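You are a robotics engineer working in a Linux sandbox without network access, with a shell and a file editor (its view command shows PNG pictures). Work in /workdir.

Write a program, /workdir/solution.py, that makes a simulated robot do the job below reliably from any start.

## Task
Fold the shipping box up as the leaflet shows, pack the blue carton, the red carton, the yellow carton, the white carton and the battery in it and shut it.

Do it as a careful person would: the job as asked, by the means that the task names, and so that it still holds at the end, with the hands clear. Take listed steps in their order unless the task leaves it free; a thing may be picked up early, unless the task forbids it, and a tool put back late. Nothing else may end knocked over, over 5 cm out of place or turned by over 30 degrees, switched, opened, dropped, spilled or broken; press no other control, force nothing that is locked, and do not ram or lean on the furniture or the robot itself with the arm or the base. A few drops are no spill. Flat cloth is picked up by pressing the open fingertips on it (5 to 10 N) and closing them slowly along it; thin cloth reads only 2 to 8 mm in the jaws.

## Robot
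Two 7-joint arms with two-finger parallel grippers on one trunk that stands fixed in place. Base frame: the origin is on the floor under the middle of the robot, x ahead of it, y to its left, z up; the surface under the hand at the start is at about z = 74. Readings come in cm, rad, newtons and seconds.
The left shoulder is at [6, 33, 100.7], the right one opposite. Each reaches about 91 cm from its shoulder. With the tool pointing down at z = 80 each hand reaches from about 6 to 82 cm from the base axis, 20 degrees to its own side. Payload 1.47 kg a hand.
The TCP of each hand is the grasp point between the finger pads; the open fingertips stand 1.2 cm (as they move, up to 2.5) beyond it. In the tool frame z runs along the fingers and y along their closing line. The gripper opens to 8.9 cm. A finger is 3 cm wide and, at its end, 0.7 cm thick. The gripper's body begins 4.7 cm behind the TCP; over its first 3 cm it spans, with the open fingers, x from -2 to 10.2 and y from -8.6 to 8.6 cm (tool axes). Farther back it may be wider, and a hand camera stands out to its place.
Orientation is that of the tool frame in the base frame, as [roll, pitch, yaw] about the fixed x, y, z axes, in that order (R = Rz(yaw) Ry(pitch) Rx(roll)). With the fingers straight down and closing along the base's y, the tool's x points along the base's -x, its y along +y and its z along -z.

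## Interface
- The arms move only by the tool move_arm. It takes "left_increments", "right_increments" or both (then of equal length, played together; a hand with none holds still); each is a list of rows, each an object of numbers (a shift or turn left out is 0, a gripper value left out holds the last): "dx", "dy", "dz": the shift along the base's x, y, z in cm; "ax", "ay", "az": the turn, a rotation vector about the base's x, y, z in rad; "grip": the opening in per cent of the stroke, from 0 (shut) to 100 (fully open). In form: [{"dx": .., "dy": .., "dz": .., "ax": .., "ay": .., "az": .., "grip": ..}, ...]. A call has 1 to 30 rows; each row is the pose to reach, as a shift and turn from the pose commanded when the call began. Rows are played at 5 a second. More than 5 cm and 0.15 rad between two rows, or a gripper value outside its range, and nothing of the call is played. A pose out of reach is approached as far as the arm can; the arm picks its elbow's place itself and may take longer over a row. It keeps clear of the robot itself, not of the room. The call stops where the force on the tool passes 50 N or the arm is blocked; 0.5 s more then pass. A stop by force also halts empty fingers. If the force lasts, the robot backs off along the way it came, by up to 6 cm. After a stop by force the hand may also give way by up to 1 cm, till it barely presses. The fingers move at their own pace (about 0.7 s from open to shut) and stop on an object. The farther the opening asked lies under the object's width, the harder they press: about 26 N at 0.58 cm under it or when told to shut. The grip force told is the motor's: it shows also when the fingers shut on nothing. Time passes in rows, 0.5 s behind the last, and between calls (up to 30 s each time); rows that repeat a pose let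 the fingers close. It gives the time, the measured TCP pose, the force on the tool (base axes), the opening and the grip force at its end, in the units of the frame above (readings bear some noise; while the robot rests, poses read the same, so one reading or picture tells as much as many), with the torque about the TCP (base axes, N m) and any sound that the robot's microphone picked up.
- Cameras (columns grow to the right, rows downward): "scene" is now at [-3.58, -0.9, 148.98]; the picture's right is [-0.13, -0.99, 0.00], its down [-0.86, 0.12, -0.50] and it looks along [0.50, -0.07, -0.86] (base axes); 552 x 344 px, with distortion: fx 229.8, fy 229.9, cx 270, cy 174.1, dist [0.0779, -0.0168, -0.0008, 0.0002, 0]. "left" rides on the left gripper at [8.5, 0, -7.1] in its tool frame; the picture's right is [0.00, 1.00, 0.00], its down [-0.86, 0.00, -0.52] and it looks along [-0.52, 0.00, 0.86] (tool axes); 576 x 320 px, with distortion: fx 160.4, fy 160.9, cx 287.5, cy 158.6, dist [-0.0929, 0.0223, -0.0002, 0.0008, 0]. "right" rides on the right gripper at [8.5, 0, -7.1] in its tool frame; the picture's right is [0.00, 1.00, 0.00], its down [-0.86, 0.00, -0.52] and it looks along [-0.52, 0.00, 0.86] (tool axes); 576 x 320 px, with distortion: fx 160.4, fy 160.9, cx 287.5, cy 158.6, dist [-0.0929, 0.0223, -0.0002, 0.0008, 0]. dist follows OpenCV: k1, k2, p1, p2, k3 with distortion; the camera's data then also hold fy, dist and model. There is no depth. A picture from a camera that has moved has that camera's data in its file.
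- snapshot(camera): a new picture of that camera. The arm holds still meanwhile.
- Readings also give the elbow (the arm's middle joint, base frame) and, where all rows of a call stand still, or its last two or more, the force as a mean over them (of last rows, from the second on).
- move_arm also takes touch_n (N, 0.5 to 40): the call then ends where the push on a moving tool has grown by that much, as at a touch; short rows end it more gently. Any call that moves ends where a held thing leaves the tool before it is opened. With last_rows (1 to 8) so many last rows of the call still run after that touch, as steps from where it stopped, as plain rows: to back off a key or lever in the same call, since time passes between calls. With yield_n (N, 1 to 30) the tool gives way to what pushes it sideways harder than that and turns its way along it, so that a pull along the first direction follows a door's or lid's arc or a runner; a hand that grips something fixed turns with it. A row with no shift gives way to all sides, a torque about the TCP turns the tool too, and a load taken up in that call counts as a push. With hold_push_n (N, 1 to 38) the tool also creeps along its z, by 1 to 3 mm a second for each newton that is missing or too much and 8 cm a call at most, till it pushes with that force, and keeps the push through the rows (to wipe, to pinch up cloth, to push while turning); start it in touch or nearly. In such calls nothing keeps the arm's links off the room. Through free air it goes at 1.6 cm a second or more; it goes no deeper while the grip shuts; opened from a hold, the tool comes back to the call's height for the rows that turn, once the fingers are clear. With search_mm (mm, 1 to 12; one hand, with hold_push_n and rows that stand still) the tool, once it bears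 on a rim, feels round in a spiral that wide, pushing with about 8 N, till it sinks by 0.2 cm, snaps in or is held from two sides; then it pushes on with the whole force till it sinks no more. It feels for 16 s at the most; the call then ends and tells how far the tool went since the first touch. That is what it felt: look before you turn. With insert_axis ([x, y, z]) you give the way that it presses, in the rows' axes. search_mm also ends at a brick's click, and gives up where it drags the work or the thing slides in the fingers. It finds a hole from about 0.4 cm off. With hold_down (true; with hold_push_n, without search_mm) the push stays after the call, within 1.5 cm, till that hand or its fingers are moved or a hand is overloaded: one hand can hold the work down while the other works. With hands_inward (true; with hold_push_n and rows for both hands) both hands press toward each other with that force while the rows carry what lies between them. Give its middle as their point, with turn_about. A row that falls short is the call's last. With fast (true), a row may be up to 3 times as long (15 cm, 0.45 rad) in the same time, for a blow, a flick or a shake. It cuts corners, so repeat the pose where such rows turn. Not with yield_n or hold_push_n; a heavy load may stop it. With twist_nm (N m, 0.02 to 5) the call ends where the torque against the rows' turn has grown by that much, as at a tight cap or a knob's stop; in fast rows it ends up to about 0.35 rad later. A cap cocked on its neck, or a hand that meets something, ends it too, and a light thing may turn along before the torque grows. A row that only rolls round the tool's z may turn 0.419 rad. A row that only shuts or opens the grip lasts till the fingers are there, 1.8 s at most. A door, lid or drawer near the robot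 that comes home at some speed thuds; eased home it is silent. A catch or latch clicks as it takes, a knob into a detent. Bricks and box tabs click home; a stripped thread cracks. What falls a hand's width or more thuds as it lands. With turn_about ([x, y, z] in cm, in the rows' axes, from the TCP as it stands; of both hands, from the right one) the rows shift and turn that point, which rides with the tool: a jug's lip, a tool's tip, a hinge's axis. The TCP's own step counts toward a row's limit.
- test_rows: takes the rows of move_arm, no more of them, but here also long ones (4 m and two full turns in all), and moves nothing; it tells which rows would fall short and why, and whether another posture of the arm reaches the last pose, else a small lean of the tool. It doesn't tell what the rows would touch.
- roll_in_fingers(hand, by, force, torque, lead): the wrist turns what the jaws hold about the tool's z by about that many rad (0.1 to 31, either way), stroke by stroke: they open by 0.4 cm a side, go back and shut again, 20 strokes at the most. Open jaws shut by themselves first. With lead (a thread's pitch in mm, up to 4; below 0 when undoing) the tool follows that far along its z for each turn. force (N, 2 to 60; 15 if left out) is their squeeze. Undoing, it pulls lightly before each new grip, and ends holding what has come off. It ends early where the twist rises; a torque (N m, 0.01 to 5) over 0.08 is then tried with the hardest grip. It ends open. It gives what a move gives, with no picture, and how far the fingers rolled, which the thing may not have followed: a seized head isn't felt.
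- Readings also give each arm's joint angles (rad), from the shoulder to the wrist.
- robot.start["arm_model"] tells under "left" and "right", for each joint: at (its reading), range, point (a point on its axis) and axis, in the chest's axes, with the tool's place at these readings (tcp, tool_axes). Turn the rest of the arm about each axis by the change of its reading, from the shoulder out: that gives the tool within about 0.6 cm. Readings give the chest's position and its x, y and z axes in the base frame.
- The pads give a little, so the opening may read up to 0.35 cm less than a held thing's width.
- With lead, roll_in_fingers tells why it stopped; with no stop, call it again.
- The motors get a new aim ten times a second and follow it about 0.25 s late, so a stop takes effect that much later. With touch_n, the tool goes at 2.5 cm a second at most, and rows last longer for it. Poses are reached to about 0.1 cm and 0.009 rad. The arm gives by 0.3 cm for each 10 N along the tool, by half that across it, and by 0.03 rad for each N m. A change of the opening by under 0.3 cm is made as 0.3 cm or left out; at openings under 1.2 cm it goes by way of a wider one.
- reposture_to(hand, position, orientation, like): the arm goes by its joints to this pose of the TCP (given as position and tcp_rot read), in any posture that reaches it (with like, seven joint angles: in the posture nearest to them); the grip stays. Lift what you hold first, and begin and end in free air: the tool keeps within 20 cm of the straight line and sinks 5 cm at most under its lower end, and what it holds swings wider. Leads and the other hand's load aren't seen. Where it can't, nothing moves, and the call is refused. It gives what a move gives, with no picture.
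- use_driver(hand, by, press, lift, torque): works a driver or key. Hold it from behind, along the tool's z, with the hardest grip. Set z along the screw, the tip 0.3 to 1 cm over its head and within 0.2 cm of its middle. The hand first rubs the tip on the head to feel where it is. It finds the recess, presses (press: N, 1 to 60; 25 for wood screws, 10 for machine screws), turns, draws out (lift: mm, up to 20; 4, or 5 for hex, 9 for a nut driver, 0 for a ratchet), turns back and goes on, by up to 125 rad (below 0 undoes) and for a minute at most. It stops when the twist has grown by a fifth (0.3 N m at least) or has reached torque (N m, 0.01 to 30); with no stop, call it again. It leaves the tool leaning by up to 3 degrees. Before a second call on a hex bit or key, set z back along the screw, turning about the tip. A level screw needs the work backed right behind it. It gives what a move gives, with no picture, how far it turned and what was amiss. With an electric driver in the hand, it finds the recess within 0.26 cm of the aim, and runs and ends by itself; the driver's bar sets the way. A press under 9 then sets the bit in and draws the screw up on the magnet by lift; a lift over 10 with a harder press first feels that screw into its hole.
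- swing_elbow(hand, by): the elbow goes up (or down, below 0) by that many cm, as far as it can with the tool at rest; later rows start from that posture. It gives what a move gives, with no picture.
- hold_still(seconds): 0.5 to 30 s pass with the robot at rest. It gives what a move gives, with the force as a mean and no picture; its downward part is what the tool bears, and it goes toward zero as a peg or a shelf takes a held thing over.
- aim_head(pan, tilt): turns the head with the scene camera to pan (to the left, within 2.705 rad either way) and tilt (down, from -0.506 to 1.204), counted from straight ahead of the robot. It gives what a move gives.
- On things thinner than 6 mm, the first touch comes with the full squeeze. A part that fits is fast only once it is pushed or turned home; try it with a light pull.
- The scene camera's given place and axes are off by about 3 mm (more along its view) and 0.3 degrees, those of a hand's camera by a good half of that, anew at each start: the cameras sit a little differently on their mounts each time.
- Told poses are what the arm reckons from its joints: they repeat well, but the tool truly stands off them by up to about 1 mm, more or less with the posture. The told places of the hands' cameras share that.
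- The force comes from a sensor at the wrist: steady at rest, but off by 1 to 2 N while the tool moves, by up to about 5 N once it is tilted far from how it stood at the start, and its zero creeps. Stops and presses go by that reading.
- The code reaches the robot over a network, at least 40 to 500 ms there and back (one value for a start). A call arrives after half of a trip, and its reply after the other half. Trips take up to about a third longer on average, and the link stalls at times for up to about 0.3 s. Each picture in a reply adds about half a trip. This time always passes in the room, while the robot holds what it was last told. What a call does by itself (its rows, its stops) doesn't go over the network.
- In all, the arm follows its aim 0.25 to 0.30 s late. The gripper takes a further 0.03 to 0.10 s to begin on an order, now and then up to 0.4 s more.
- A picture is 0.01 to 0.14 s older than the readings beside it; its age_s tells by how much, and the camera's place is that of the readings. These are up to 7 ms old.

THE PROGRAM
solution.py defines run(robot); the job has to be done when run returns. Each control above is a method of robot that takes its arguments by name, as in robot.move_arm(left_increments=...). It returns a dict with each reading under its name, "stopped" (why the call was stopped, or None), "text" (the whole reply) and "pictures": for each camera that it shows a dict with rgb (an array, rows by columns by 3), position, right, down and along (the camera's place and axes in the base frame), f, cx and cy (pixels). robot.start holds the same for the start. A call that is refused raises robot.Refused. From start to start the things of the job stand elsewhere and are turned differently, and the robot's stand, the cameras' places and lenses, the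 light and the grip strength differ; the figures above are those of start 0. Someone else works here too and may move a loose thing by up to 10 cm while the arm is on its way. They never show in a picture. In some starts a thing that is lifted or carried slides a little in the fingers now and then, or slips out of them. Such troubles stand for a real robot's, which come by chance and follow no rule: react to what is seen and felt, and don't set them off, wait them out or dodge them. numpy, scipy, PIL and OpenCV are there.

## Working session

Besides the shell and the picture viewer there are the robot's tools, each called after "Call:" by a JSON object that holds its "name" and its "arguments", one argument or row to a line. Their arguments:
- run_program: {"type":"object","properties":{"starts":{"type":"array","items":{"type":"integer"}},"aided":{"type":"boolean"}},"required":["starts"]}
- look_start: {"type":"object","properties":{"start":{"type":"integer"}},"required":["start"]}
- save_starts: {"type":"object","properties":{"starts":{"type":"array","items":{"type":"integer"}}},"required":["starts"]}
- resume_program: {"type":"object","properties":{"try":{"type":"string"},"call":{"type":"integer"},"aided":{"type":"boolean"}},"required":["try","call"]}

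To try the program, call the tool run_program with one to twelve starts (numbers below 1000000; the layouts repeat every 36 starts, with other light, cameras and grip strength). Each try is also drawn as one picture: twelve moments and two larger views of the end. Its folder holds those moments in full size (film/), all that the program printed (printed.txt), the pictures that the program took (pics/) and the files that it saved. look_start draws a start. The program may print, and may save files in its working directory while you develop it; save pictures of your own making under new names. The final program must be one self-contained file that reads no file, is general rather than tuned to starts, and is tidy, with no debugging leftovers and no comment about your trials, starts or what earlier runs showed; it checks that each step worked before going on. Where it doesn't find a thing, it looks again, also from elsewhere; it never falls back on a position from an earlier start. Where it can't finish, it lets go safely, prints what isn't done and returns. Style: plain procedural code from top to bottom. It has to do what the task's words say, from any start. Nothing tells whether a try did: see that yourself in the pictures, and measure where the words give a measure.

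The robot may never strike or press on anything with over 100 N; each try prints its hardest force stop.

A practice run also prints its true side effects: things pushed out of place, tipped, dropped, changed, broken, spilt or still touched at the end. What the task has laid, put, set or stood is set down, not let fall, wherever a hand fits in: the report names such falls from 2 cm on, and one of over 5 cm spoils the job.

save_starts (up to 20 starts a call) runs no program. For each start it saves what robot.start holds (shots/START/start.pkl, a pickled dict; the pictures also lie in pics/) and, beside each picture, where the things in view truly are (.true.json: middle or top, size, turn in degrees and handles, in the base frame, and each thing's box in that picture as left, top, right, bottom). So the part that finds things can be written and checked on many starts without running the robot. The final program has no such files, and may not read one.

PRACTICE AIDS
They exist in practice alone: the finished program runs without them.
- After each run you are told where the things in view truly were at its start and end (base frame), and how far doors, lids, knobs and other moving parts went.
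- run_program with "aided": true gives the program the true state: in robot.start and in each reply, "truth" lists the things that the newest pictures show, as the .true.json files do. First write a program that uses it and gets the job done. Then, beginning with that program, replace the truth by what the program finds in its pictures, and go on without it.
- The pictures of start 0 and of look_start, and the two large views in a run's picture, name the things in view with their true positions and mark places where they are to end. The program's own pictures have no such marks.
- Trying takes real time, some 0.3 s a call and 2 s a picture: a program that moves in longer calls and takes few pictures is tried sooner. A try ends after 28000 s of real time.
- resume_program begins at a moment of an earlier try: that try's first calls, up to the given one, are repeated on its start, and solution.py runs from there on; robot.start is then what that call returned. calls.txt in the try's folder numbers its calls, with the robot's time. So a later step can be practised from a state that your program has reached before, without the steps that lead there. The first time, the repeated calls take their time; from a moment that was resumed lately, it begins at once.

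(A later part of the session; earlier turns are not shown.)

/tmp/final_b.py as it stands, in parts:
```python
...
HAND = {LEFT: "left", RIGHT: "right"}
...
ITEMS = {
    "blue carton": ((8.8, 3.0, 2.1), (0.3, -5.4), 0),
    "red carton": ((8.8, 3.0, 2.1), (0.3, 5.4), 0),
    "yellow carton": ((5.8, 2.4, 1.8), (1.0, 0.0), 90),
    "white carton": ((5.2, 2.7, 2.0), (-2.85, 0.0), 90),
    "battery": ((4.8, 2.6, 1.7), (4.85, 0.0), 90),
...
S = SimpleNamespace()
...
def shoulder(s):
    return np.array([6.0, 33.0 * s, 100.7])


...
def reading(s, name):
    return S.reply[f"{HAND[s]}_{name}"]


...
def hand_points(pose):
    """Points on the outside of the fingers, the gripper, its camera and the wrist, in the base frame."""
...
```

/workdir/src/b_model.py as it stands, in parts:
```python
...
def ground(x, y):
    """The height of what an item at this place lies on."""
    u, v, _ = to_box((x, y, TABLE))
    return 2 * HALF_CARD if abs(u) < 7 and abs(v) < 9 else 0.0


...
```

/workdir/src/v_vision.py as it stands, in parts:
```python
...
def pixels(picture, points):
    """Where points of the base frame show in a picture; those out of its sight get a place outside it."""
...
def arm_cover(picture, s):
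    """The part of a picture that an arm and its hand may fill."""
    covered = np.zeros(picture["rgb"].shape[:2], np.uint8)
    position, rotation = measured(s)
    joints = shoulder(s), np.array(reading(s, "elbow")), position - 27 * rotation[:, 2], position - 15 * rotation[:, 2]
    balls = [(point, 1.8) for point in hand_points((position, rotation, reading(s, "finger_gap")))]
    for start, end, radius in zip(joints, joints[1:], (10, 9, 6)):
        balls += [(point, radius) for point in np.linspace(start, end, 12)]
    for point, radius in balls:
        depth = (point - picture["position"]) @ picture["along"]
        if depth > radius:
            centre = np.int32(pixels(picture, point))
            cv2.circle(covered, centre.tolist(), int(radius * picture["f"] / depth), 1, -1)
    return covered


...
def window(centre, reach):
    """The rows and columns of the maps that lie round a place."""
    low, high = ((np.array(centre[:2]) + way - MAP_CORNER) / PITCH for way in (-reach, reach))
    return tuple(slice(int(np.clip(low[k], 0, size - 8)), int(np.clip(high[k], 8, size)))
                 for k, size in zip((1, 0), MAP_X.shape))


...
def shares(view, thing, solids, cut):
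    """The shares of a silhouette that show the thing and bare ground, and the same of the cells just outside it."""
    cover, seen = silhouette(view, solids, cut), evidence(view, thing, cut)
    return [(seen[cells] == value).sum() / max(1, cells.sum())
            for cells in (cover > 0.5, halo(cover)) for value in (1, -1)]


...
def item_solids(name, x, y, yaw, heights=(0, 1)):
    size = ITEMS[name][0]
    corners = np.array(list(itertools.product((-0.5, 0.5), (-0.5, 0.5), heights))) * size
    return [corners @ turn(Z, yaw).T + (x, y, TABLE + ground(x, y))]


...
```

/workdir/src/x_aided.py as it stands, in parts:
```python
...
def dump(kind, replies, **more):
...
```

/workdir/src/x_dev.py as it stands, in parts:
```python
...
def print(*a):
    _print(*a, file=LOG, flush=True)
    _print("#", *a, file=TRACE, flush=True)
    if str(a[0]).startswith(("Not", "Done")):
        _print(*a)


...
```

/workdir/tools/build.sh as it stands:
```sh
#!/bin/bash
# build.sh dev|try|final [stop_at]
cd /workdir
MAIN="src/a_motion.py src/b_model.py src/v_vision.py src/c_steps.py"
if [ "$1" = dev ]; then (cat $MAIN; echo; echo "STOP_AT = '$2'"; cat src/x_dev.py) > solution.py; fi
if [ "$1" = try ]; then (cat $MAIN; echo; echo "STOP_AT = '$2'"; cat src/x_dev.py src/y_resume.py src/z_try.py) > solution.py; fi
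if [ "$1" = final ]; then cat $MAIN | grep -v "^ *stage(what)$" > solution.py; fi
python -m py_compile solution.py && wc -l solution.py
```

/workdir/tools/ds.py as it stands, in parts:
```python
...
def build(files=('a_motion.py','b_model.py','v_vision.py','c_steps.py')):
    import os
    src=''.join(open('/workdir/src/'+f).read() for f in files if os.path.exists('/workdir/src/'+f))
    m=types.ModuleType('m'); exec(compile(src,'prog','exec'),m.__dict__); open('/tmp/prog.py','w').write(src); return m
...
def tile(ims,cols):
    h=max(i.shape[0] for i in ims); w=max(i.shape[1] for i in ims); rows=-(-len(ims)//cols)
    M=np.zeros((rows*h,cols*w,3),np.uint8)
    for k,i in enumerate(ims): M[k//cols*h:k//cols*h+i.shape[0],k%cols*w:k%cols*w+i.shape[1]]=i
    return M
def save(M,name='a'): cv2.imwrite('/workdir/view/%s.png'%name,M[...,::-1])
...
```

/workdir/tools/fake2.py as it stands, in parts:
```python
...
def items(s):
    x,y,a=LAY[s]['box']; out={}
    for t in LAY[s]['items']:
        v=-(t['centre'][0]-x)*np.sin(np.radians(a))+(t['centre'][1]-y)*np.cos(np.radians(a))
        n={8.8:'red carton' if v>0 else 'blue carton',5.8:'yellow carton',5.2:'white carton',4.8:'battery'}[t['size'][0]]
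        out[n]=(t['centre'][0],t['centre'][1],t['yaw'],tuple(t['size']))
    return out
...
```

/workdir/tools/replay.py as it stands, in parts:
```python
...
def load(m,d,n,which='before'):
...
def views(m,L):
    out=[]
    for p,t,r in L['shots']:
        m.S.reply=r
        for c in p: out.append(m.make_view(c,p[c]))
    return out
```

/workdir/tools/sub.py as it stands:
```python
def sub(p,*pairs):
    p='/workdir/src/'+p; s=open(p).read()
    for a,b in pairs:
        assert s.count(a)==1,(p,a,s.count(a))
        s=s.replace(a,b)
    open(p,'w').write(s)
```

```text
truly, parts that move: shipping box right front ear turns from 90 (shut) to 0 (open) degrees: -0 at the start, -12 to 166.6 on the way, 89.6 at the end; shipping box right side turns from 90 (shut) to 0 (open) degrees: 0 at the start, 0 to 140.3 on the way, 89.7 at the end; shipping box front wall turns from 90 (shut) to 0 (open) degrees: -0 at the start, -0 to 91.2 on the way, 89.6 at the end; shipping box wall top turns from 90 (shut) to 0 (open) degrees: -0 at the start, -0 to 87.2 on the way, 77.6 at the end; shipping box inner wall turns from 90 (shut) to 0 (open) degrees: 0 at the start, 0 to 126.9 on the way, 101.3 at the end; shipping box right back ear turns from 90 (shut) to 0 (open) degrees: 0 at the start, -12 to 166.9 on the way, 95.6 at the end; shipping box left back ear turns from 90 (shut) to 0 (open) degrees: 0 at the start, -11.6 to 167.4 on the way, 96 at the end; shipping box left side turns from 90 (shut) to 0 (open) degrees: 0 at the start, 0 to 140.1 on the way, 90.4 at the end
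Done: the box is folded, packed and shut.

start 321: the program ran to its end; ended at 791 s after 350 calls; force stops 0; side effects: none; picture: runs/086_start321/film.png
truly, at the start (base frame, cm): shipping box middle [56.4, -8.2, 74.1], turned -74.0 degrees; carton middle [83.1, -28.3, 75.0], turned -134.0 degrees; shipping box inside top [56.6, -8.1, 74.3], turned -74.0 degrees; carton middle [43.9, 12.2, 75.0], turned -58.0 degrees; carton middle [68.6, -27.7, 74.9], turned -141.0 degrees; carton middle [63.8, 14.3, 75.0], turned -110.0 degrees; battery middle [53.0, 10.7, 74.8], turned 148.0 degrees; shipping box inner wall middle [42.0, -12.3, 74.1], turned to 0.0 degrees (shut 90.0, open 0.0); shipping box right front ear middle [50.2, -22.0, 74.1], turned to -0.0 degrees (shut 90.0, open 0.0); shipping box wall top middle [44.6, -11.6, 74.1], turned to -0.0 degrees (shut 90.0, open 0.0); shipping box front wall middle [47.2, -10.8, 74.1], turned to -0.0 degrees (shut 90.0, open 0.0); polish bottle middle [49.2, 32.0, 78.4], turned -90.0 degrees; shipping box right side middle [59.6, -19.3, 74.1], turned to 0.0 degrees (shut 90.0, open 0.0); pick tin middle [42.2, 35.5, 75.4], turned -90.0 degrees; shipping box left front ear middle [43.9, 0.2, 74.1], turned to -0.0 degrees (shut 90.0, open 0.0); oil bottle middle [49.2, 38.5, 77.8], turned -90.0 degrees
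truly, at the end (base frame, cm): shipping box inside top [46.1, -1.0, 74.3], turned -90.0 degrees; polish bottle middle [49.2, 32.0, 78.4], turned -90.0 degrees; shipping box left lid wing middle [46.2, 7.7, 76.9], turned to 87.9 degrees (shut 90.0, open 0.0); shipping box left side middle [45.9, 8.1, 76.6], turned to 90.3 degrees (shut 90.0, open 0.0); shipping box right lid wing middle [46.1, -9.8, 76.9], turned to 87.8 degrees (shut 90.0, open 0.0); shipping box right side middle [45.9, -10.2, 76.6], turned to 89.7 degrees (shut 90.0, open 0.0); pick tin middle [42.2, 35.5, 75.4], turned -90.0 degrees; oil bottle middle [49.2, 38.5, 77.8], turned -90.0 degrees; shipping box lid middle [46.4, -1.0, 78.7], turned to 91.5 degrees (shut 90.0, open 0.0); shipping box wall top middle [39.1, -1.0, 79.0], turned to 75.9 degrees (shut 90.0, open 0.0); shipping box inner wall middle [39.4, -1.0, 76.8], turned to 103.0 degrees (shut 90.0, open 0.0); shipping box lid flap middle [39.8, -1.0, 76.6], turned to 88.8 degrees (shut 90.0, open 0.0); shipping box back wall middle [53.1, -1.1, 76.6], turned to 90.4 degrees (shut 90.0, open 0.0); shipping box front wall middle [38.7, -1.0, 76.6], turned to 89.6 degrees (shut 90.0, open 0.0); fret eraser middle [42.2, 43.5, 75.5], turned 0.0 degrees; lube bottle middle [49.2, 44.5, 77.0], turned -90.0 degrees
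truly, parts that move: shipping box inner wall turns from 90 (shut) to 0 (open) degrees: 0 at the start, 0 to 129.2 on the way, 103 at the end; shipping box right front ear turns from 90 (shut) to 0 (open) degrees: -0 at the start, -9.4 to 166.3 on the way, 89.6 at the end; shipping box wall top turns from 90 (shut) to 0 (open) degrees: -0 at the start, -0 to 84.6 on the way, 75.9 at the end; shipping box front wall turns from 90 (shut) to 0 (open) degrees: -0 at the start, -0 to 91.3 on the way, 89.6 at the end; shipping box right side turns from 90 (shut) to 0 (open) degrees: 0 at the start, 0 to 139 on the way, 89.7 at the end; shipping box left front ear turns from 90 (shut) to 0 (open) degrees: -0 at the start, -14 to 166.4 on the way, 89.6 at the end; shipping box left back ear turns from 90 (shut) to 0 (open) degrees: 0 at the start, -14 to 165.6 on the way, 95.3 at the end; shipping box left side turns from 90 (shut) to 0 (open) degrees: 0 at the start, 0 to 141.2 on the way, 90.3 at the end
Done: the box is folded, packed and shut.

start 322: the program ran to its end; ended at 638 s after 351 calls; force stops 0; side effects: none; picture: runs/086_start322/film.png
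truly, at the start (base frame, cm): shipping box middle [50.3, 6.3, 74.1], turned -124.0 degrees; carton middle [34.9, -18.2, 75.0], turned 128.0 degrees; shipping box inside top [50.5, 6.2, 74.3], turned -124.0 degrees; carton middle [65.3, 34.6, 75.0], turned 140.0 degrees; carton middle [52.9, -19.0, 74.9], turned 106.0 degrees; carton middle [57.8, 25.0, 75.0], turned 78.0 degrees; battery middle [32.6, 17.7, 74.8], turned -117.0 degrees; shipping box left front ear middle [48.7, 21.4, 74.1], turned to -0.0 degrees (shut 90.0, open 0.0); polish bottle middle [39.2, 42.0, 78.4], turned -90.0 degrees; shipping box left side middle [56.8, 15.9, 74.1], turned to 0.0 degrees (shut 90.0, open 0.0); shipping box inner wall middle [37.9, 14.7, 74.1], turned to 0.0 degrees (shut 90.0, open 0.0); shipping box wall top middle [40.1, 13.2, 74.1], turned to -0.0 degrees (shut 90.0, open 0.0); shipping box front wall middle [42.4, 11.7, 74.1], turned to -0.0 degrees (shut 90.0, open 0.0); shipping box right back ear middle [51.8, -8.6, 74.1], turned to 0.0 degrees (shut 90.0, open 0.0); shipping box right side middle [43.8, -3.3, 74.1], turned to 0.0 degrees (shut 90.0, open 0.0); duster middle [54.8, 46.1, 76.0], its own corners [[48.4, 53.3, 76.8], [53.5, 45.3, 74.1], [51.9, 40.9, 75.9], [60.0, 54.0, 74.1]], 26% lying open
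truly, at the end (base frame, cm): shipping box inside top [42.5, -0.1, 74.3], turned -90.0 degrees; shipping box left lid wing middle [42.5, 8.7, 76.9], turned to 87.8 degrees (shut 90.0, open 0.0); shipping box right lid wing middle [42.5, -8.9, 76.9], turned to 87.8 degrees (shut 90.0, open 0.0); shipping box left side middle [42.3, 9.1, 76.6], turned to 89.7 degrees (shut 90.0, open 0.0); shipping box right side middle [42.3, -9.2, 76.6], turned to 89.9 degrees (shut 90.0, open 0.0); shipping box lid middle [42.8, -0.1, 78.8], turned to 91.1 degrees (shut 90.0, open 0.0); polish bottle middle [39.2, 42.0, 78.4], turned -90.0 degrees; shipping box wall top middle [35.5, -0.1, 79.0], turned to 79.2 degrees (shut 90.0, open 0.0); shipping box inner wall middle [35.8, -0.1, 76.7], turned to 99.8 degrees (shut 90.0, open 0.0); shipping box back wall middle [49.5, -0.1, 76.6], turned to 90.5 degrees (shut 90.0, open 0.0); shipping box front wall middle [35.1, -0.1, 76.6], turned to 89.5 degrees (shut 90.0, open 0.0); oil bottle middle [39.2, 48.5, 77.8], turned -90.0 degrees; pick tin middle [32.2, 45.5, 75.4], turned -90.0 degrees; duster middle [54.8, 46.1, 76.0], its own corners [[48.4, 53.3, 76.8], [53.5, 45.3, 74.1], [51.9, 40.9, 75.9], [60.0, 54.0, 74.1]], 26% lying open; lube bottle middle [39.2, 54.5, 77.0], turned -90.0 degrees; fret eraser middle [32.2, 53.5, 75.5], turned 0.0 degrees
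truly, parts that move: shipping box left front ear turns from 90 (shut) to 0 (open) degrees: -0 at the start, -7.8 to 166.4 on the way, 89.6 at the end; shipping box left side turns from 90 (shut) to 0 (open) degrees: 0 at the start, 0 to 138.3 on the way, 89.7 at the end; shipping box inner wall turns from 90 (shut) to 0 (open) degrees: 0 at the start, 0 to 123.6 on the way, 99.8 at the end; shipping box wall top turns from 90 (shut) to 0 (open) degrees: -0 at the start, -0 to 88.3 on the way, 79.2 at the end; shipping box front wall turns from 90 (shut) to 0 (open) degrees: -0 at the start, -0 to 91.2 on the way, 89.5 at the end; shipping box right back ear turns from 90 (shut) to 0 (open) degrees: 0 at the start, -16 to 165.5 on the way, 94.6 at the end; shipping box right side turns from 90 (shut) to 0 (open) degrees: 0 at the start, 0 to 141.9 on the way, 89.9 at the end; shipping box left back ear turns from 90 (shut) to 0 (open) degrees: 0 at the start, -7.8 to 165.4 on the way, 94.2 at the end
Done: the box is folded, packed and shut.

start 323: the program ran to its end; ended at 757 s after 337 calls; force stops 0; side effects: none; picture: runs/086_start323/film.png
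truly, at the start (base frame, cm): shipping box middle [55.7, 6.3, 74.1], turned -122.0 degrees; carton middle [50.0, -16.1, 75.0], turned -24.0 degrees; shipping box inside top [55.9, 6.2, 74.3], turned -122.0 degrees; carton middle [49.1, 33.5, 75.0], turned 61.0 degrees; carton middle [74.9, -21.6, 74.9], turned -166.0 degrees; carton middle [57.3, 32.5, 75.0], turned -84.0 degrees; battery middle [69.6, 28.3, 74.8], turned 70.0 degrees; shipping box right side middle [49.6, -3.5, 74.1], turned to 0.0 degrees (shut 90.0, open 0.0); shipping box right back ear middle [57.7, -8.5, 74.1], turned to 0.0 degrees (shut 90.0, open 0.0); shipping box right front ear middle [41.4, 1.6, 74.1], turned to -0.0 degrees (shut 90.0, open 0.0); shipping box right lid wing middle [66.2, -12.6, 74.1], turned to 0.0 degrees (shut 90.0, open 0.0); polish bottle middle [49.2, 42.0, 78.4], turned -90.0 degrees; shipping box inner wall middle [43.0, 14.2, 74.1], turned to 0.0 degrees (shut 90.0, open 0.0); shipping box back wall middle [63.9, 1.2, 74.1], turned to -0.0 degrees (shut 90.0, open 0.0); shipping box wall top middle [45.3, 12.8, 74.1], turned to -0.0 degrees (shut 90.0, open 0.0); shipping box left front ear middle [53.6, 21.3, 74.1], turned to -0.0 degrees (shut 90.0, open 0.0)
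truly, at the end (base frame, cm): shipping box inside top [45.9, 3.6, 74.3], turned -90.0 degrees; shipping box left lid wing middle [46.0, 12.4, 76.9], turned to 87.8 degrees (shut 90.0, open 0.0); shipping box left side middle [45.8, 12.8, 76.6], turned to 89.7 degrees (shut 90.0, open 0.0); shipping box right lid wing middle [45.9, -5.2, 76.9], turned to 87.9 degrees (shut 90.0, open 0.0); shipping box right side middle [45.7, -5.5, 76.6], turned to 90.3 degrees (shut 90.0, open 0.0); polish bottle middle [49.2, 42.0, 78.4], turned -90.0 degrees; shipping box lid middle [46.1, 3.6, 78.7], turned to 91.2 degrees (shut 90.0, open 0.0); shipping box wall top middle [38.9, 3.6, 79.0], turned to 81.0 degrees (shut 90.0, open 0.0); shipping box inner wall middle [39.2, 3.6, 76.7], turned to 98.1 degrees (shut 90.0, open 0.0); shipping box back wall middle [52.8, 3.6, 76.6], turned to 90.7 degrees (shut 90.0, open 0.0); pick tin middle [42.2, 45.5, 75.4], turned -90.0 degrees; shipping box front wall middle [38.5, 3.6, 76.6], turned to 89.5 degrees (shut 90.0, open 0.0); oil bottle middle [49.2, 48.5, 77.8], turned -90.0 degrees; duster middle [64.8, 46.1, 76.0], its own corners [[58.4, 53.3, 76.8], [63.5, 45.3, 74.1], [61.8, 41.0, 75.9], [70.0, 54.0, 74.1]], 26% lying open; fret eraser middle [42.2, 53.5, 75.5], turned 0.0 degrees; lube bottle middle [49.2, 54.5, 77.0], turned -90.0 degrees
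truly, parts that move: shipping box right side turns from 90 (shut) to 0 (open) degrees: 0 at the start, 0 to 141.3 on the way, 90.3 at the end; shipping box right back ear turns from 90 (shut) to 0 (open) degrees: 0 at the start, -14.2 to 166.3 on the way, 95.6 at the end; shipping box right front ear turns from 90 (shut) to 0 (open) degrees: -0 at the start, -14.2 to 166.8 on the way, 89.6 at the end; shipping box right lid wing turns from 90 (shut) to 0 (open) degrees: 0 at the start, 0 to 103.6 on the way, 87.9 at the end; shipping box inner wall turns from 90 (shut) to 0 (open) degrees: 0 at the start, 0 to 124 on the way, 98.1 at the end; shipping box back wall turns from 90 (shut) to 0 (open) degrees: -0 at the start, -1.5 to 90.7 on the way, 90.7 at the end; shipping box wall top turns from 90 (shut) to 0 (open) degrees: -0 at the start, -0 to 89.3 on the way, 81 at the end; shipping box left front ear turns from 90 (shut) to 0 (open) degrees: -0 at the start, -7.7 to 166.4 on the way, 89.6 at the end
Done: the box is folded, packed and shut.
```

```bash
cd /workdir; ls runs/086_start315/pics/*.png | sed 's/.*\///; s/.png//' | head -150 | tr '\n' ' '; cat tools/replay.py | head -60
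```

```text
000_left 000_right 000_scene 001_scene 002_left 003_right 009_scene 010_left 011_right 013_left 018_right 020_scene 021_left 022_right 025_scene 026_left 027_right 034_scene 035_left 053_scene 054_left 058_scene 059_left 060_right 067_scene 068_right 084_scene 085_right 094_scene 095_right 098_scene 099_left 100_right 107_scene 108_left 117_scene 118_left 121_scene 122_left 123_right 127_scene 128_left 142_scene 143_left 166_scene 167_left 168_right 172_scene 173_left 181_scene 182_left 185_scene 186_left 187_right 191_scene 192_right 200_scene 201_right 211_scene 212_right 220_scene 221_right 228_scene 229_right 232_scene 233_left 234_right 238_scene 239_left 241_scene 242_left 248_scene 249_left 254_scene 255_left 256_right 258_right 260_right 268_right 272_scene 273_left 274_right 276_left 278_left 286_left 289_scene 290_left 291_right 293_right 295_right 303_right 306_scene 307_left 308_right 310_left 312_left 320_left 323_scene 324_left 325_right 327_scene 328_left 332_scene 333_right 337_left 342_scene 343_left 344_right 346_left 348_left 353_scene 354_left 355_right 357_scene 358_left 362_scene 363_right 367_left 372_scene 373_left 374_right 376_left 378_left 383_scene 384_left 385_right 387_scene 388_left 393_scene 394_right 398_left 403_scene 404_left 405_right 407_left 409_left 414_scene 415_left 416_right 418_scene 419_left 423_scene 424_right 428_scene 429_left 433_scene 434_right 438_scene 439_left 443_scene """replays the looks of a dev run offline: re.py DIR [first last]"""
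import sys; sys.path.insert(0,'/workdir/tools')
from ds import *
def load(m,d,n,which='before'):
    L=pickle.load(open('/workdir/runs/%s/look%03d.pkl'%(d,n),'rb')); S=m.S
    vars(S).update(pickle.loads(L[which])); S.holder=S.holder and (S.holder[0],getattr(m,S.holder[1]))
    fs=[f for f in sorted(glob.glob('/workdir/runs/%s/state*.pkl'%d),key=lambda f:int(f.split('state')[1][:-4])) if int(f.split('state')[1][:-4])<=L['call']]
    free=pickle.load(open(fs[-1],'rb'))[1]
    S.free=np.unpackbits(free)[:len(m.LEVELS)*m.MAP_X.size].reshape(len(m.LEVELS),*m.MAP_X.shape)>0
    shots=list(L['shots']); S.reply=shots[0][2]
    def snapshot(camera):
        p,t,r=shots.pop(0); S.reply=r; return dict(pictures=p,text="")
    S.robot=types.SimpleNamespace(snapshot=snapshot)
    return L
def views(m,L):
    out=[]
    for p,t,r in L['shots']:
        m.S.reply=r
        for c in p: out.append(m.make_view(c,p[c]))
    return out
```

```bash
cd /workdir; python - <<'P'
import cv2, numpy as np
def rd(n):
    im=cv2.imread('runs/086_start315/pics/%s.png'%n)
    if 'scene' in n: im=cv2.resize(im[60:240,100:424],(576,320),interpolation=cv2.INTER_CUBIC)
    cv2.putText(im,n,(2,14),0,0.5,(0,255,255),1); return im
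cv2.imwrite('view/a.png',np.vstack([np.hstack([rd(n) for n in r]) for r in (('020_scene','021_left'),('310_left','346_left'))]))
P
cat tools/ds.py | head -40
```

```text
import pickle,glob,types,sys,numpy as np,cv2
sys.path.insert(0,'/workdir/tools')
def build(files=('a_motion.py','b_model.py','v_vision.py','c_steps.py')):
    import os
    src=''.join(open('/workdir/src/'+f).read() for f in files if os.path.exists('/workdir/src/'+f))
    m=types.ModuleType('m'); exec(compile(src,'prog','exec'),m.__dict__); open('/tmp/prog.py','w').write(src); return m
def look(run,start,n): return pickle.load(open('/workdir/runs/%03d_start%d/look%03d.pkl'%(run,start,n),'rb'))
def tile(ims,cols):
    h=max(i.shape[0] for i in ims); w=max(i.shape[1] for i in ims); rows=-(-len(ims)//cols)
    M=np.zeros((rows*h,cols*w,3),np.uint8)
    for k,i in enumerate(ims): M[k//cols*h:k//cols*h+i.shape[0],k%cols*w:k%cols*w+i.shape[1]]=i
    return M
def save(M,name='a'): cv2.imwrite('/workdir/view/%s.png'%name,M[...,::-1])
from kin import ARM
from scipy.spatial.transform import Rotation
def setup(m,L,start=None):
    """puts the program's state as it was at that look"""
    S=m.S; S.reply={}
    for s,h in m.HAND.items():
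        p,R,g,q=L['hands'][s]; S.reply.update({h+'_position':p,h+'_tcp_rot':Rotation.from_matrix(R).as_euler('xyz'),h+'_finger_gap':g,h+'_elbow':ARM[h].fk(np.array(q))[2][3]})
    S.box,S.fold=L['box'],dict(L['fold'])
    if start is not None:
        import fake2
        o=fake2.origin(start); S.table_front,S.mat_edge,S.mat_colour=o[0]-13.3,o[1]-69,{}; S.mount={c:np.zeros(6) for c in ("scene","left","right")}
COL={'table':(0,110,0),'card':(200,160,100),'blue carton':(0,0,255),'red carton':(255,0,0),'yellow carton':(255,255,0),'white carton':(255,255,255),'battery':(255,0,255)}
def paint(m,v,solids=None,cut=None):
    cut=cut or (slice(0,m.MAP_X.shape[0]),slice(0,m.MAP_X.shape[1]))
    im=np.zeros(v.seen.shape+(3,),np.uint8); im[v.seen]=70
    for k,c in COL.items(): im[v.masks[k]]=c
    im=im[cut].copy()
    if solids is not None:
        s=m.silhouette(v,solids,cut)>0.5; e=s&~cv2.erode(s.astype(np.uint8),np.ones((3,3))).astype(bool); im[e]=(0,255,255)
    return np.ascontiguousarray(im.transpose(1,0,2)[::-1,::-1])
```

View /workdir/view/a.png

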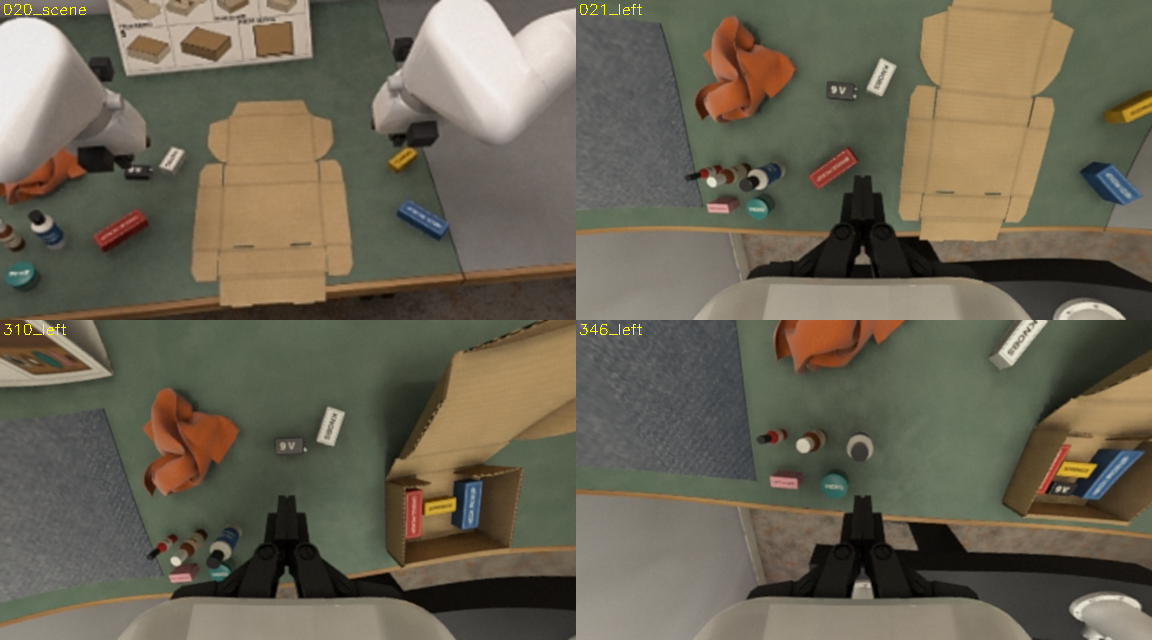

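```bash
cd /workdir; tools/build.sh dev "placing the box"
```

```text
1821 solution.py
```

Call:
{"name": "run_program", "arguments": {
  "starts": [315],
  "aided": true
}}

```text
start 315: the program ran to its end; ended at 473 s after 221 calls; force stops 0; side effects: order box front is still touched; order box inner is still touched; picture: runs/087_start315/film.png
truly, at the start (base frame, cm): shipping box middle [45.8, -0.6, 74.1], turned -93.0 degrees; carton middle [41.4, -27.5, 75.0], turned 46.0 degrees; shipping box inside top [46.0, -0.6, 74.3], turned -93.0 degrees; carton middle [44.7, 26.0, 75.0], turned 125.0 degrees; carton middle [55.5, -27.0, 74.9], turned 126.0 degrees; carton middle [59.6, 17.8, 75.0], turned 154.0 degrees; battery middle [57.7, 24.2, 74.8], turned -97.0 degrees; shipping box right side middle [45.1, -12.1, 74.1], turned to 0.0 degrees (shut 90.0, open 0.0); shipping box right back ear middle [54.7, -12.6, 74.1], turned to 0.0 degrees (shut 90.0, open 0.0); shipping box left side middle [46.5, 11.0, 74.1], turned to 0.0 degrees (shut 90.0, open 0.0); shipping box left front ear middle [36.8, 11.5, 74.1], turned to -0.0 degrees (shut 90.0, open 0.0); shipping box right front ear middle [35.4, -11.5, 74.1], turned to -0.0 degrees (shut 90.0, open 0.0); polish bottle middle [44.2, 37.0, 78.4], turned -90.0 degrees; shipping box left back ear middle [56.0, 10.4, 74.1], turned to 0.0 degrees (shut 90.0, open 0.0); shipping box right lid wing middle [64.1, -12.1, 74.1], turned to 0.0 degrees (shut 90.0, open 0.0); shipping box front wall middle [36.3, 0.0, 74.1], turned to -0.0 degrees (shut 90.0, open 0.0)
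truly, at the end (base frame, cm): shipping box middle [43.1, 0.3, 74.2], turned -70.0 degrees; carton middle [41.4, -27.5, 75.0], turned 46.0 degrees; shipping box inside top [43.3, 0.4, 74.3], turned -70.0 degrees; carton middle [44.7, 26.0, 75.0], turned 125.0 degrees; carton middle [55.5, -27.0, 74.9], turned 126.0 degrees; carton middle [59.6, 17.8, 75.0], turned 154.0 degrees; battery middle [57.7, 24.2, 74.8], turned -97.0 degrees; shipping box wall top middle [36.7, -2.0, 79.0], turned to 79.2 degrees (shut 90.0, open 0.0); shipping box inner wall middle [37.0, -1.9, 76.7], turned to 101.3 degrees (shut 90.0, open 0.0); shipping box front wall middle [36.4, -2.2, 76.6], turned to 89.9 degrees (shut 90.0, open 0.0); shipping box right side middle [46.2, -8.2, 76.6], turned to 91.4 degrees (shut 90.0, open 0.0); shipping box right back ear middle [51.5, -3.5, 76.5], turned to 95.2 degrees (shut 90.0, open 0.0); shipping box left side middle [40.0, 8.9, 76.6], turned to 90.5 degrees (shut 90.0, open 0.0); shipping box left lid wing middle [54.2, 14.6, 82.8], turned to 57.7 degrees (shut 90.0, open 0.0); shipping box back wall middle [51.6, 3.4, 75.7], turned to 39.7 degrees (shut 90.0, open 0.0); shipping box left back ear middle [47.1, 8.6, 76.5], turned to 95.6 degrees (shut 90.0, open 0.0)
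truly, parts that move: shipping box right side turns from 90 (shut) to 0 (open) degrees: 0 at the start, 0 to 141.4 on the way, 91.4 at the end; shipping box right back ear turns from 90 (shut) to 0 (open) degrees: 0 at the start, -14.3 to 165.6 on the way, 95.2 at the end; shipping box left side turns from 90 (shut) to 0 (open) degrees: 0 at the start, 0 to 139.3 on the way, 90.5 at the end; shipping box left front ear turns from 90 (shut) to 0 (open) degrees: -0 at the start, -10 to 166.8 on the way, 89.6 at the end; shipping box right front ear turns from 90 (shut) to 0 (open) degrees: -0 at the start, -14.4 to 166.7 on the way, 89.6 at the end; shipping box left back ear turns from 90 (shut) to 0 (open) degrees: 0 at the start, -9.9 to 166.6 on the way, 95.6 at the end; shipping box right lid wing turns from 90 (shut) to 0 (open) degrees: 0 at the start, 0 to 103.2 on the way, 57.1 at the end; shipping box front wall turns from 90 (shut) to 0 (open) degrees: -0 at the start, -0 to 91.1 on the way, 89.9 at the end
Not finished: CRASH KeyError('test over')
```

```bash
cd /workdir; cp /tmp/final_b.py solution.py; cut -c1-170 runs/087_start315/log.txt | head -60
```

```text
== finding the blank  (call 0, t=0)
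   L1 box 45.9 -0.5 -3 err 0.11 0.11 -0.3
   L2 box 45.9 -0.5 -3 err 0.11 0.11 -0.3
   L3 box 45.9 -0.5 -3 err 0.13 0.13 -0.3
== folding the left side  (call 22, t=37)
   L4 box 46.0 -0.4 -3 err 0.09 0.07 -0.3
   L5 box 46.0 -0.5 -3 err 0.08 0.06 -0.1 ls=81
== folding the right side  (call 42, t=82)
   L6 box 45.6 -0.6 -3 err 0.14 0.06 -0.2 ls=81
   L7 box 45.8 -0.7 -3 err 0.09 0.10 -0.3 ls=82
   L8 box 45.8 -0.7 -3 err 0.11 -0.02 -0.2 ls=81 rs=82
== folding the right front ear  (call 67, t=134)
   NOTE c70 fold_ear: stopped in row 17 (right hand): the held thing left the tool
   L9 box 45.8 -0.7 -3 err 0.12 -0.01 -0.1 ls=81 rs=82 rfe=99 whi:4.0/-46
== folding the left front ear  (call 76, t=155)
   L10 box 45.4 -0.6 -3 err 0.13 0.00 0.0 ls=80 rs=83 rfe=99 whi:4.0/-46
   L11 box 45.5 -0.5 -3 err 0.09 0.06 -0.0 ls=81 rs=84 rfe=99 whi:4.0/-46
   L12 box 45.6 -0.5 -3 err 0.06 0.07 -0.2 ls=81 lfe=99 rs=84 rfe=99 whi:4.0/-46
== raising the front wall  (call 96, t=193)
   L13 box 45.2 -0.8 -3 err 0.01 0.00 -0.2 ls=81 lfe=99 rs=82 rfe=99 whi:4.0/-46
   L14 box 45.2 -0.7 -3 err 0.03 0.08 -0.3 ls=81 lfe=99 rs=91 rfe=99 whi:4.0/-46
   L15 box 45.3 -0.8 -3 err 0.08 0.00 -0.1 fw=40 iw=21 ls=81 lfe=99 rs=92 rfe=99 whi:4.0/-46
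      q l7:0.3..3.0
== locking the front wall  (call 118, t=235)
   NOTE c123 fold_front: stopped in row 4 (left hand): the held thing left the tool
   NOTE c135 shear_front: heard: click, click
   L16 box 45.2 -0.7 -3 err 0.06 0.11 -0.3 whi:4.0/-46
== folding the left back ear  (call 143, t=288)
   L17 box 45.2 -0.7 -3 err -0.01 0.08 -0.3 whi:4.0/-46
   L18 box 45.2 -0.7 -3 err 0.07 0.08 -0.2 whi:4.0/-46
== folding the right back ear  (call 156, t=317)
   L19 box 45.1 -0.7 -3 err 0.03 0.07 -0.2 whi:4.0/-46
   L20 box 45.2 -0.7 -3 err -0.02 0.05 -0.2 whi:4.0/-46
   L21 box 45.2 -0.8 -3 err 0.02 0.11 -0.1 whi:4.0/-46
== folding the back wall  (call 174, t=356)
   L22 box 43.1 0.2 -20 err -0.02 -0.01 -0.1 bw=42 whi:4.0/-46
== folding the lid flap  (call 184, t=380)
   L23 box 43.1 0.2 -20 err 0.00 0.03 -0.2 bw=41 flap=64 whi:4.0/-46
== folding the right lid wing  (call 192, t=406)
   L24 box 43.1 0.2 -20 err 0.05 0.00 0.3 bw=41 flap=63 rlw=56 whi:4.0/-46
      q r1:0.7..3.1
== folding the left lid wing  (call 200, t=427)
   L25 box 43.1 0.3 -20 err -0.00 0.06 0.2 bw=41 flap=63 rlw=56 whi:4.0/-46
   L26 box 43.1 0.3 -20 err -0.00 0.11 0.5 bw=41 flap=63 rlw=56 whi:4.0/-46
   L27 box 43.1 0.4 20 err 0.04 0.06 -0.1 bw=40 flap=63 rlw=57 whi:4.0/-46
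   L28 box 43.2 0.3 20 err 0.05 0.05 0.1 bw=39 flap=63 llw=58 rlw=58 whi:2.7/-50
      q l1:0.7..3.1
== placing the box for packing  (call 221, t=472)
Not finished: CRASH KeyError('test over')
   cpu 24
```

```bash
cd /workdir; export OMP_NUM_THREADS=1; cat tools/showlook.py; cat tools/recheck.py; python tools/showlook.py 087_start315 9 "white carton"
```

```text
"""showlook.py DIR n [thing]: pictures, and maps with the model after the look"""
import sys; sys.path.insert(0,'/workdir/tools')
from replay import *
m=build(); S=m.S; d=sys.argv[1]; ims=[]
for n in map(int,sys.argv[2].split(',')):
    L=load(m,d,n,'after'); vs=views(m,L)
    for v,(p,t,r) in zip(vs,L['shots']):
        cut=m.box_window(); sol=m.box_solids(S.box,S.fold)
        if len(sys.argv)>3:
            B=pickle.loads(L['before']); T=S.items.get(sys.argv[3]) or B['items'][sys.argv[3]]; cut=m.window(T,14); sol=m.item_solids(sys.argv[3],*T[:3])
        ims.append(np.hstack([cv2.resize(list(p.values())[0]['rgb'],(540,300)),cv2.resize(paint(m,v,sol,cut),(300,300),interpolation=cv2.INTER_NEAREST)]))
save(tile(ims,2))
"""recheck.py RUN...: redoes the looks at creases of dev runs and prints those that are far off the truth"""
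import sys; sys.path.insert(0,'/workdir/tools')
from replay import *
import os
m=build(); S=m.S; n_all=0
for d in sorted(sum((glob.glob('/workdir/runs/%s*'%a) for a in sys.argv[1:]),[])):
    d=d.split('/')[-1]
    for f in sorted(glob.glob('/workdir/runs/%s/look*.pkl'%d)):
        n=int(f[-7:-4]); L=pickle.load(open(f,'rb'))
        if L['kind']!='look_at_box' or not L['args']: continue
        L=load(m,d,n); truth={}
        for _,T,_ in L['shots']:
            for t in (T.get('things',T) if isinstance(T,dict) else T):
                if 'now' in t: truth[t['name'][13:]]=t['now']
        n_all+=1
        try: m.look_at_box(*L['args'])
        except m.Snag as e: print(d,n,L['tag'],'SNAG',e,flush=True); continue
        old=pickle.loads(L['after'])['fold']
        bad=['%s %.0f (was %.0f, true %s)'%(k,S.fold[k],old[k],truth.get(k)) for g in L['args'] for k in g if k not in m.locked() and k!='wall top' and (abs(S.fold[k]-truth.get(k,S.fold[k]))>12 or abs(S.fold[k]-old[k])>6)]
        if bad: print(d,n,L['tag'],bad,flush=True)
print(n_all,'looks')
```

View /workdir/view/a.png

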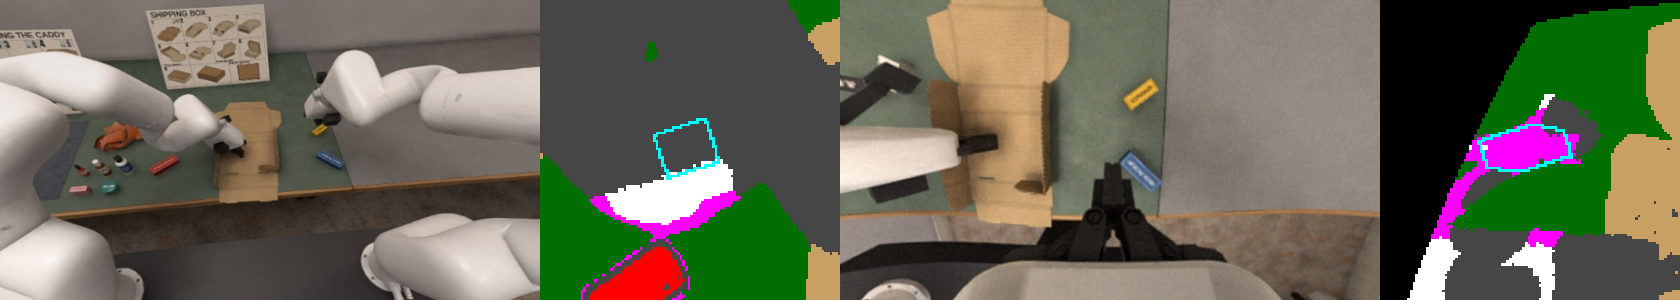

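```bash
cd /workdir; export OMP_NUM_THREADS=1; cat > tools/cover.py <<'E'
"""cover.py DIR:n ...: pictures with the outline of the arms' mask"""
import sys; sys.path.insert(0,'/workdir/tools')
from replay import *
m=build(); S=m.S; ims=[]
for a in sys.argv[1:]:
    d,n=a.split(':'); L=load(m,d,int(n),'after')
    for p,t,r in L['shots']:
        S.reply=r
        for c,pic in p.items():
            im=pic['rgb'].copy(); cov=sum(m.arm_cover(pic,s) for s in m.HAND if m.HAND[s]!=c)
            cs,_=cv2.findContours(np.uint8(cov>0),cv2.RETR_LIST,cv2.CHAIN_APPROX_NONE); cv2.drawContours(im,cs,-1,(255,0,255),1)
            ims.append(cv2.resize(im,(480,280)))
save(tile(ims,3))
E
python tools/cover.py 087_start315:9 087_start315:12 087_start315:18 087_start315:28 087_start315:3
```

```text
(no output)
```

View /workdir/view/a.png

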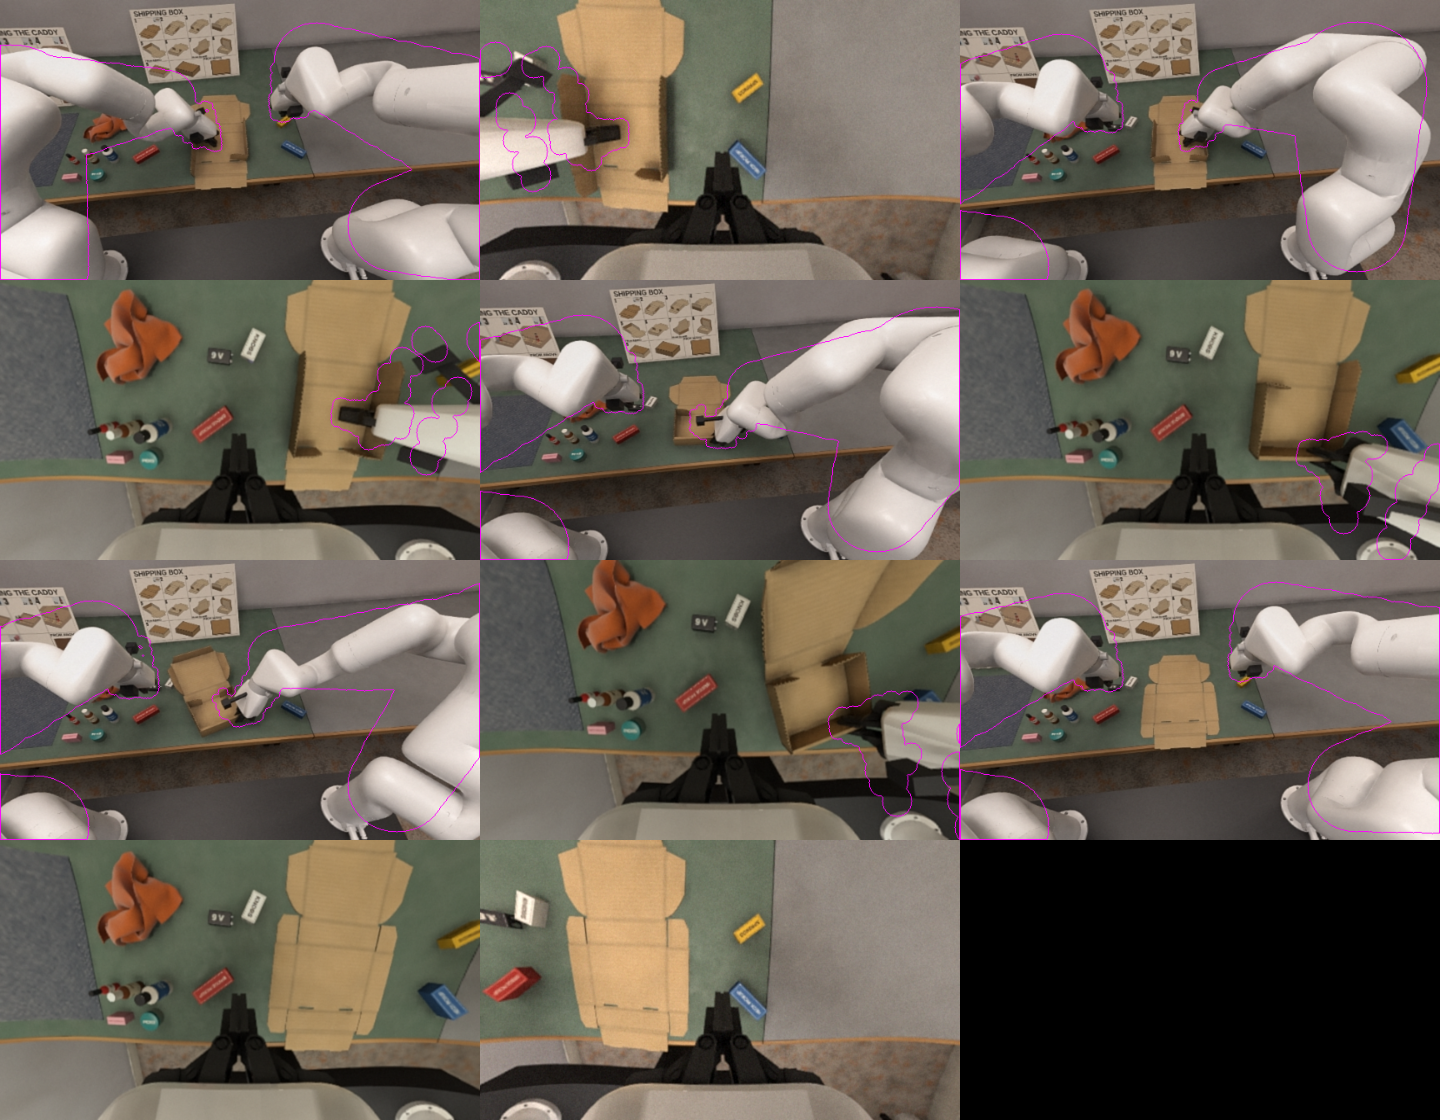

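```bash
cd /workdir/tools; export OMP_NUM_THREADS=1; cat > /tmp/e.py <<'E'
from sub import sub
sub('v_vision.py',
('''    joints = shoulder(s), np.array(reading(s, "elbow")), position - 27 * rotation[:, 2], position - 15 * rotation[:, 2]
    balls = [(point, 1.8) for point in hand_points((position, rotation, reading(s, "finger_gap")))]
    for start, end, radius in zip(joints, joints[1:], (10, 9, 6)):
        balls += [(point, radius) for point in np.linspace(start, end, 12)]
    for point, radius in balls:
        depth = (point - picture["position"]) @ picture["along"]
        if depth > radius:
            centre = np.int32(pixels(picture, point))
            cv2.circle(covered, centre.tolist(), int(radius * picture["f"] / depth), 1, -1)
    return covered
''','''    hand = hand_points((position, rotation, reading(s, "finger_gap")))
    hand = np.vstack([hand + 1.8 * way for way in (U, V, Z, -U, -V, -Z)])
    cv2.fillConvexPoly(covered, cv2.convexHull(np.int32(pixels(picture, hand))), 1)
    joints = shoulder(s), np.array(reading(s, "elbow")), position - 27 * rotation[:, 2], position - 15 * rotation[:, 2]
    for start, end, radius in zip(joints, joints[1:], (11, 10, 7)):
        for point in np.linspace(start, end, 12):
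            depth = (point - picture["position"]) @ picture["along"]
            if depth > radius:
                cv2.circle(covered, np.int32(pixels(picture, point)).tolist(), int(radius * picture["f"] / depth), 1, -1)
    return covered
'''))
E
PYTHONPATH=. python /tmp/e.py; cd ..; python tools/cover.py 087_start315:9 087_start315:12 087_start315:18 
cat > tools/shade.py <<'E'
"""shade.py RUN...: for white carton and battery at their true places, the share of their own class among the neutral cells"""
import sys; sys.path.insert(0,'/workdir/tools')
from replay import *
m=build(); S=m.S; out=[]
for d in sorted(sum((glob.glob('/workdir/runs/%s*'%a) for a in sys.argv[2:]),[])):
    d=d.split('/')[-1]
    for f in sorted(glob.glob('/workdir/runs/%s/look*.pkl'%d)):
        n=int(f[-7:-4]); L=pickle.load(open(f,'rb'))
        if L['kind']=='survey' or not L['shots'] or (L['kind']=='look_at_box' and n%3 and 'pack' not in L['tag']): continue
        L=load(m,d,n,'after'); T=[]
        for _,t,_ in L['shots']: T+=t.get('things',t) if isinstance(t,dict) else t
        vs=None
        for name in ('white carton','battery'):
            t=[t for t in T if t['name'] in ('carton','battery') and max(t['size'])==m.ITEMS[name][0][0]]
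            if not t: continue
            vs=vs or views(m,L); p=(*t[0]['centre'][:2],t[0]['yaw']); sol=m.item_solids(name,*p); cut=m.window(p,10)
            for v in vs:
                item,bare,ib,bb=m.shares(v,'neutral',sol,cut)
                if item>0.45 and ib<0.15 and bb>0.4:
                    out.append((d,n,L['kind'],name,v.camera,m.ground(*p[:2])>0,item,m.shares(v,name,sol,cut)[0]))
pickle.dump(out,open(sys.argv[1],'wb'))
E
(python tools/shade.py /tmp/sh1.pkl 080 074 &  python tools/shade.py /tmp/sh2.pkl 081 075 087; wait); python - <<'P'
import pickle,numpy as np,collections
o=pickle.load(open('/tmp/sh1.pkl','rb'))+pickle.load(open('/tmp/sh2.pkl','rb'))
g=collections.defaultdict(list)
for d,n,k,name,c,inb,item,own in o: g[name,inb,k,c=='scene'].append((own/item,own,d,n))
for k in sorted(g):
    a=np.array([x[:2] for x in g[k]]); print(k,len(a),'ratio',np.percentile(a[:,0],[0,1,5,50]).round(2),'own',np.percentile(a[:,1],[0,1,5,50]).round(2),min(g[k])[2:])
P
```

```text
('battery', False, 'look_at_box', False) 756 ratio [0.8  0.84 0.87 0.91] own [0.43 0.46 0.56 0.81] ('081_start104', 15)
('battery', False, 'look_at_box', True) 373 ratio [0.87 0.88 0.9  0.97] own [0.42 0.44 0.49 0.71] ('081_start89', 45)
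('battery', False, 'look_at_item', False) 240 ratio [0.8  0.84 0.86 0.91] own [0.41 0.45 0.59 0.84] ('080_start272', 46)
('battery', True, 'look_at_box', False) 45 ratio [0.78 0.78 0.79 0.84] own [0.43 0.43 0.46 0.51] ('075_start44', 51)
('battery', True, 'look_at_item', False) 6 ratio [0.84 0.84 0.85 0.89] own [0.63 0.64 0.64 0.68] ('081_start100', 48)
('white carton', False, 'look_at_box', False) 666 ratio [0.08 0.26 0.39 0.81] own [0.04 0.13 0.31 0.78] ('081_start85', 24)
('white carton', False, 'look_at_box', True) 344 ratio [0.54 0.57 0.62 0.73] own [0.29 0.31 0.41 0.7 ] ('075_start56', 35)
('white carton', False, 'look_at_item', False) 201 ratio [0.09 0.3  0.5  0.74] own [0.04 0.16 0.38 0.7 ] ('080_start205', 38)
('white carton', True, 'look_at_box', False) 76 ratio [0.65 0.69 0.77 0.88] own [0.49 0.52 0.64 0.7 ] ('080_start243', 46)
('white carton', True, 'look_at_item', False) 22 ratio [0.71 0.72 0.74 0.92] own [0.59 0.6  0.65 0.72] ('080_start235', 44)
```

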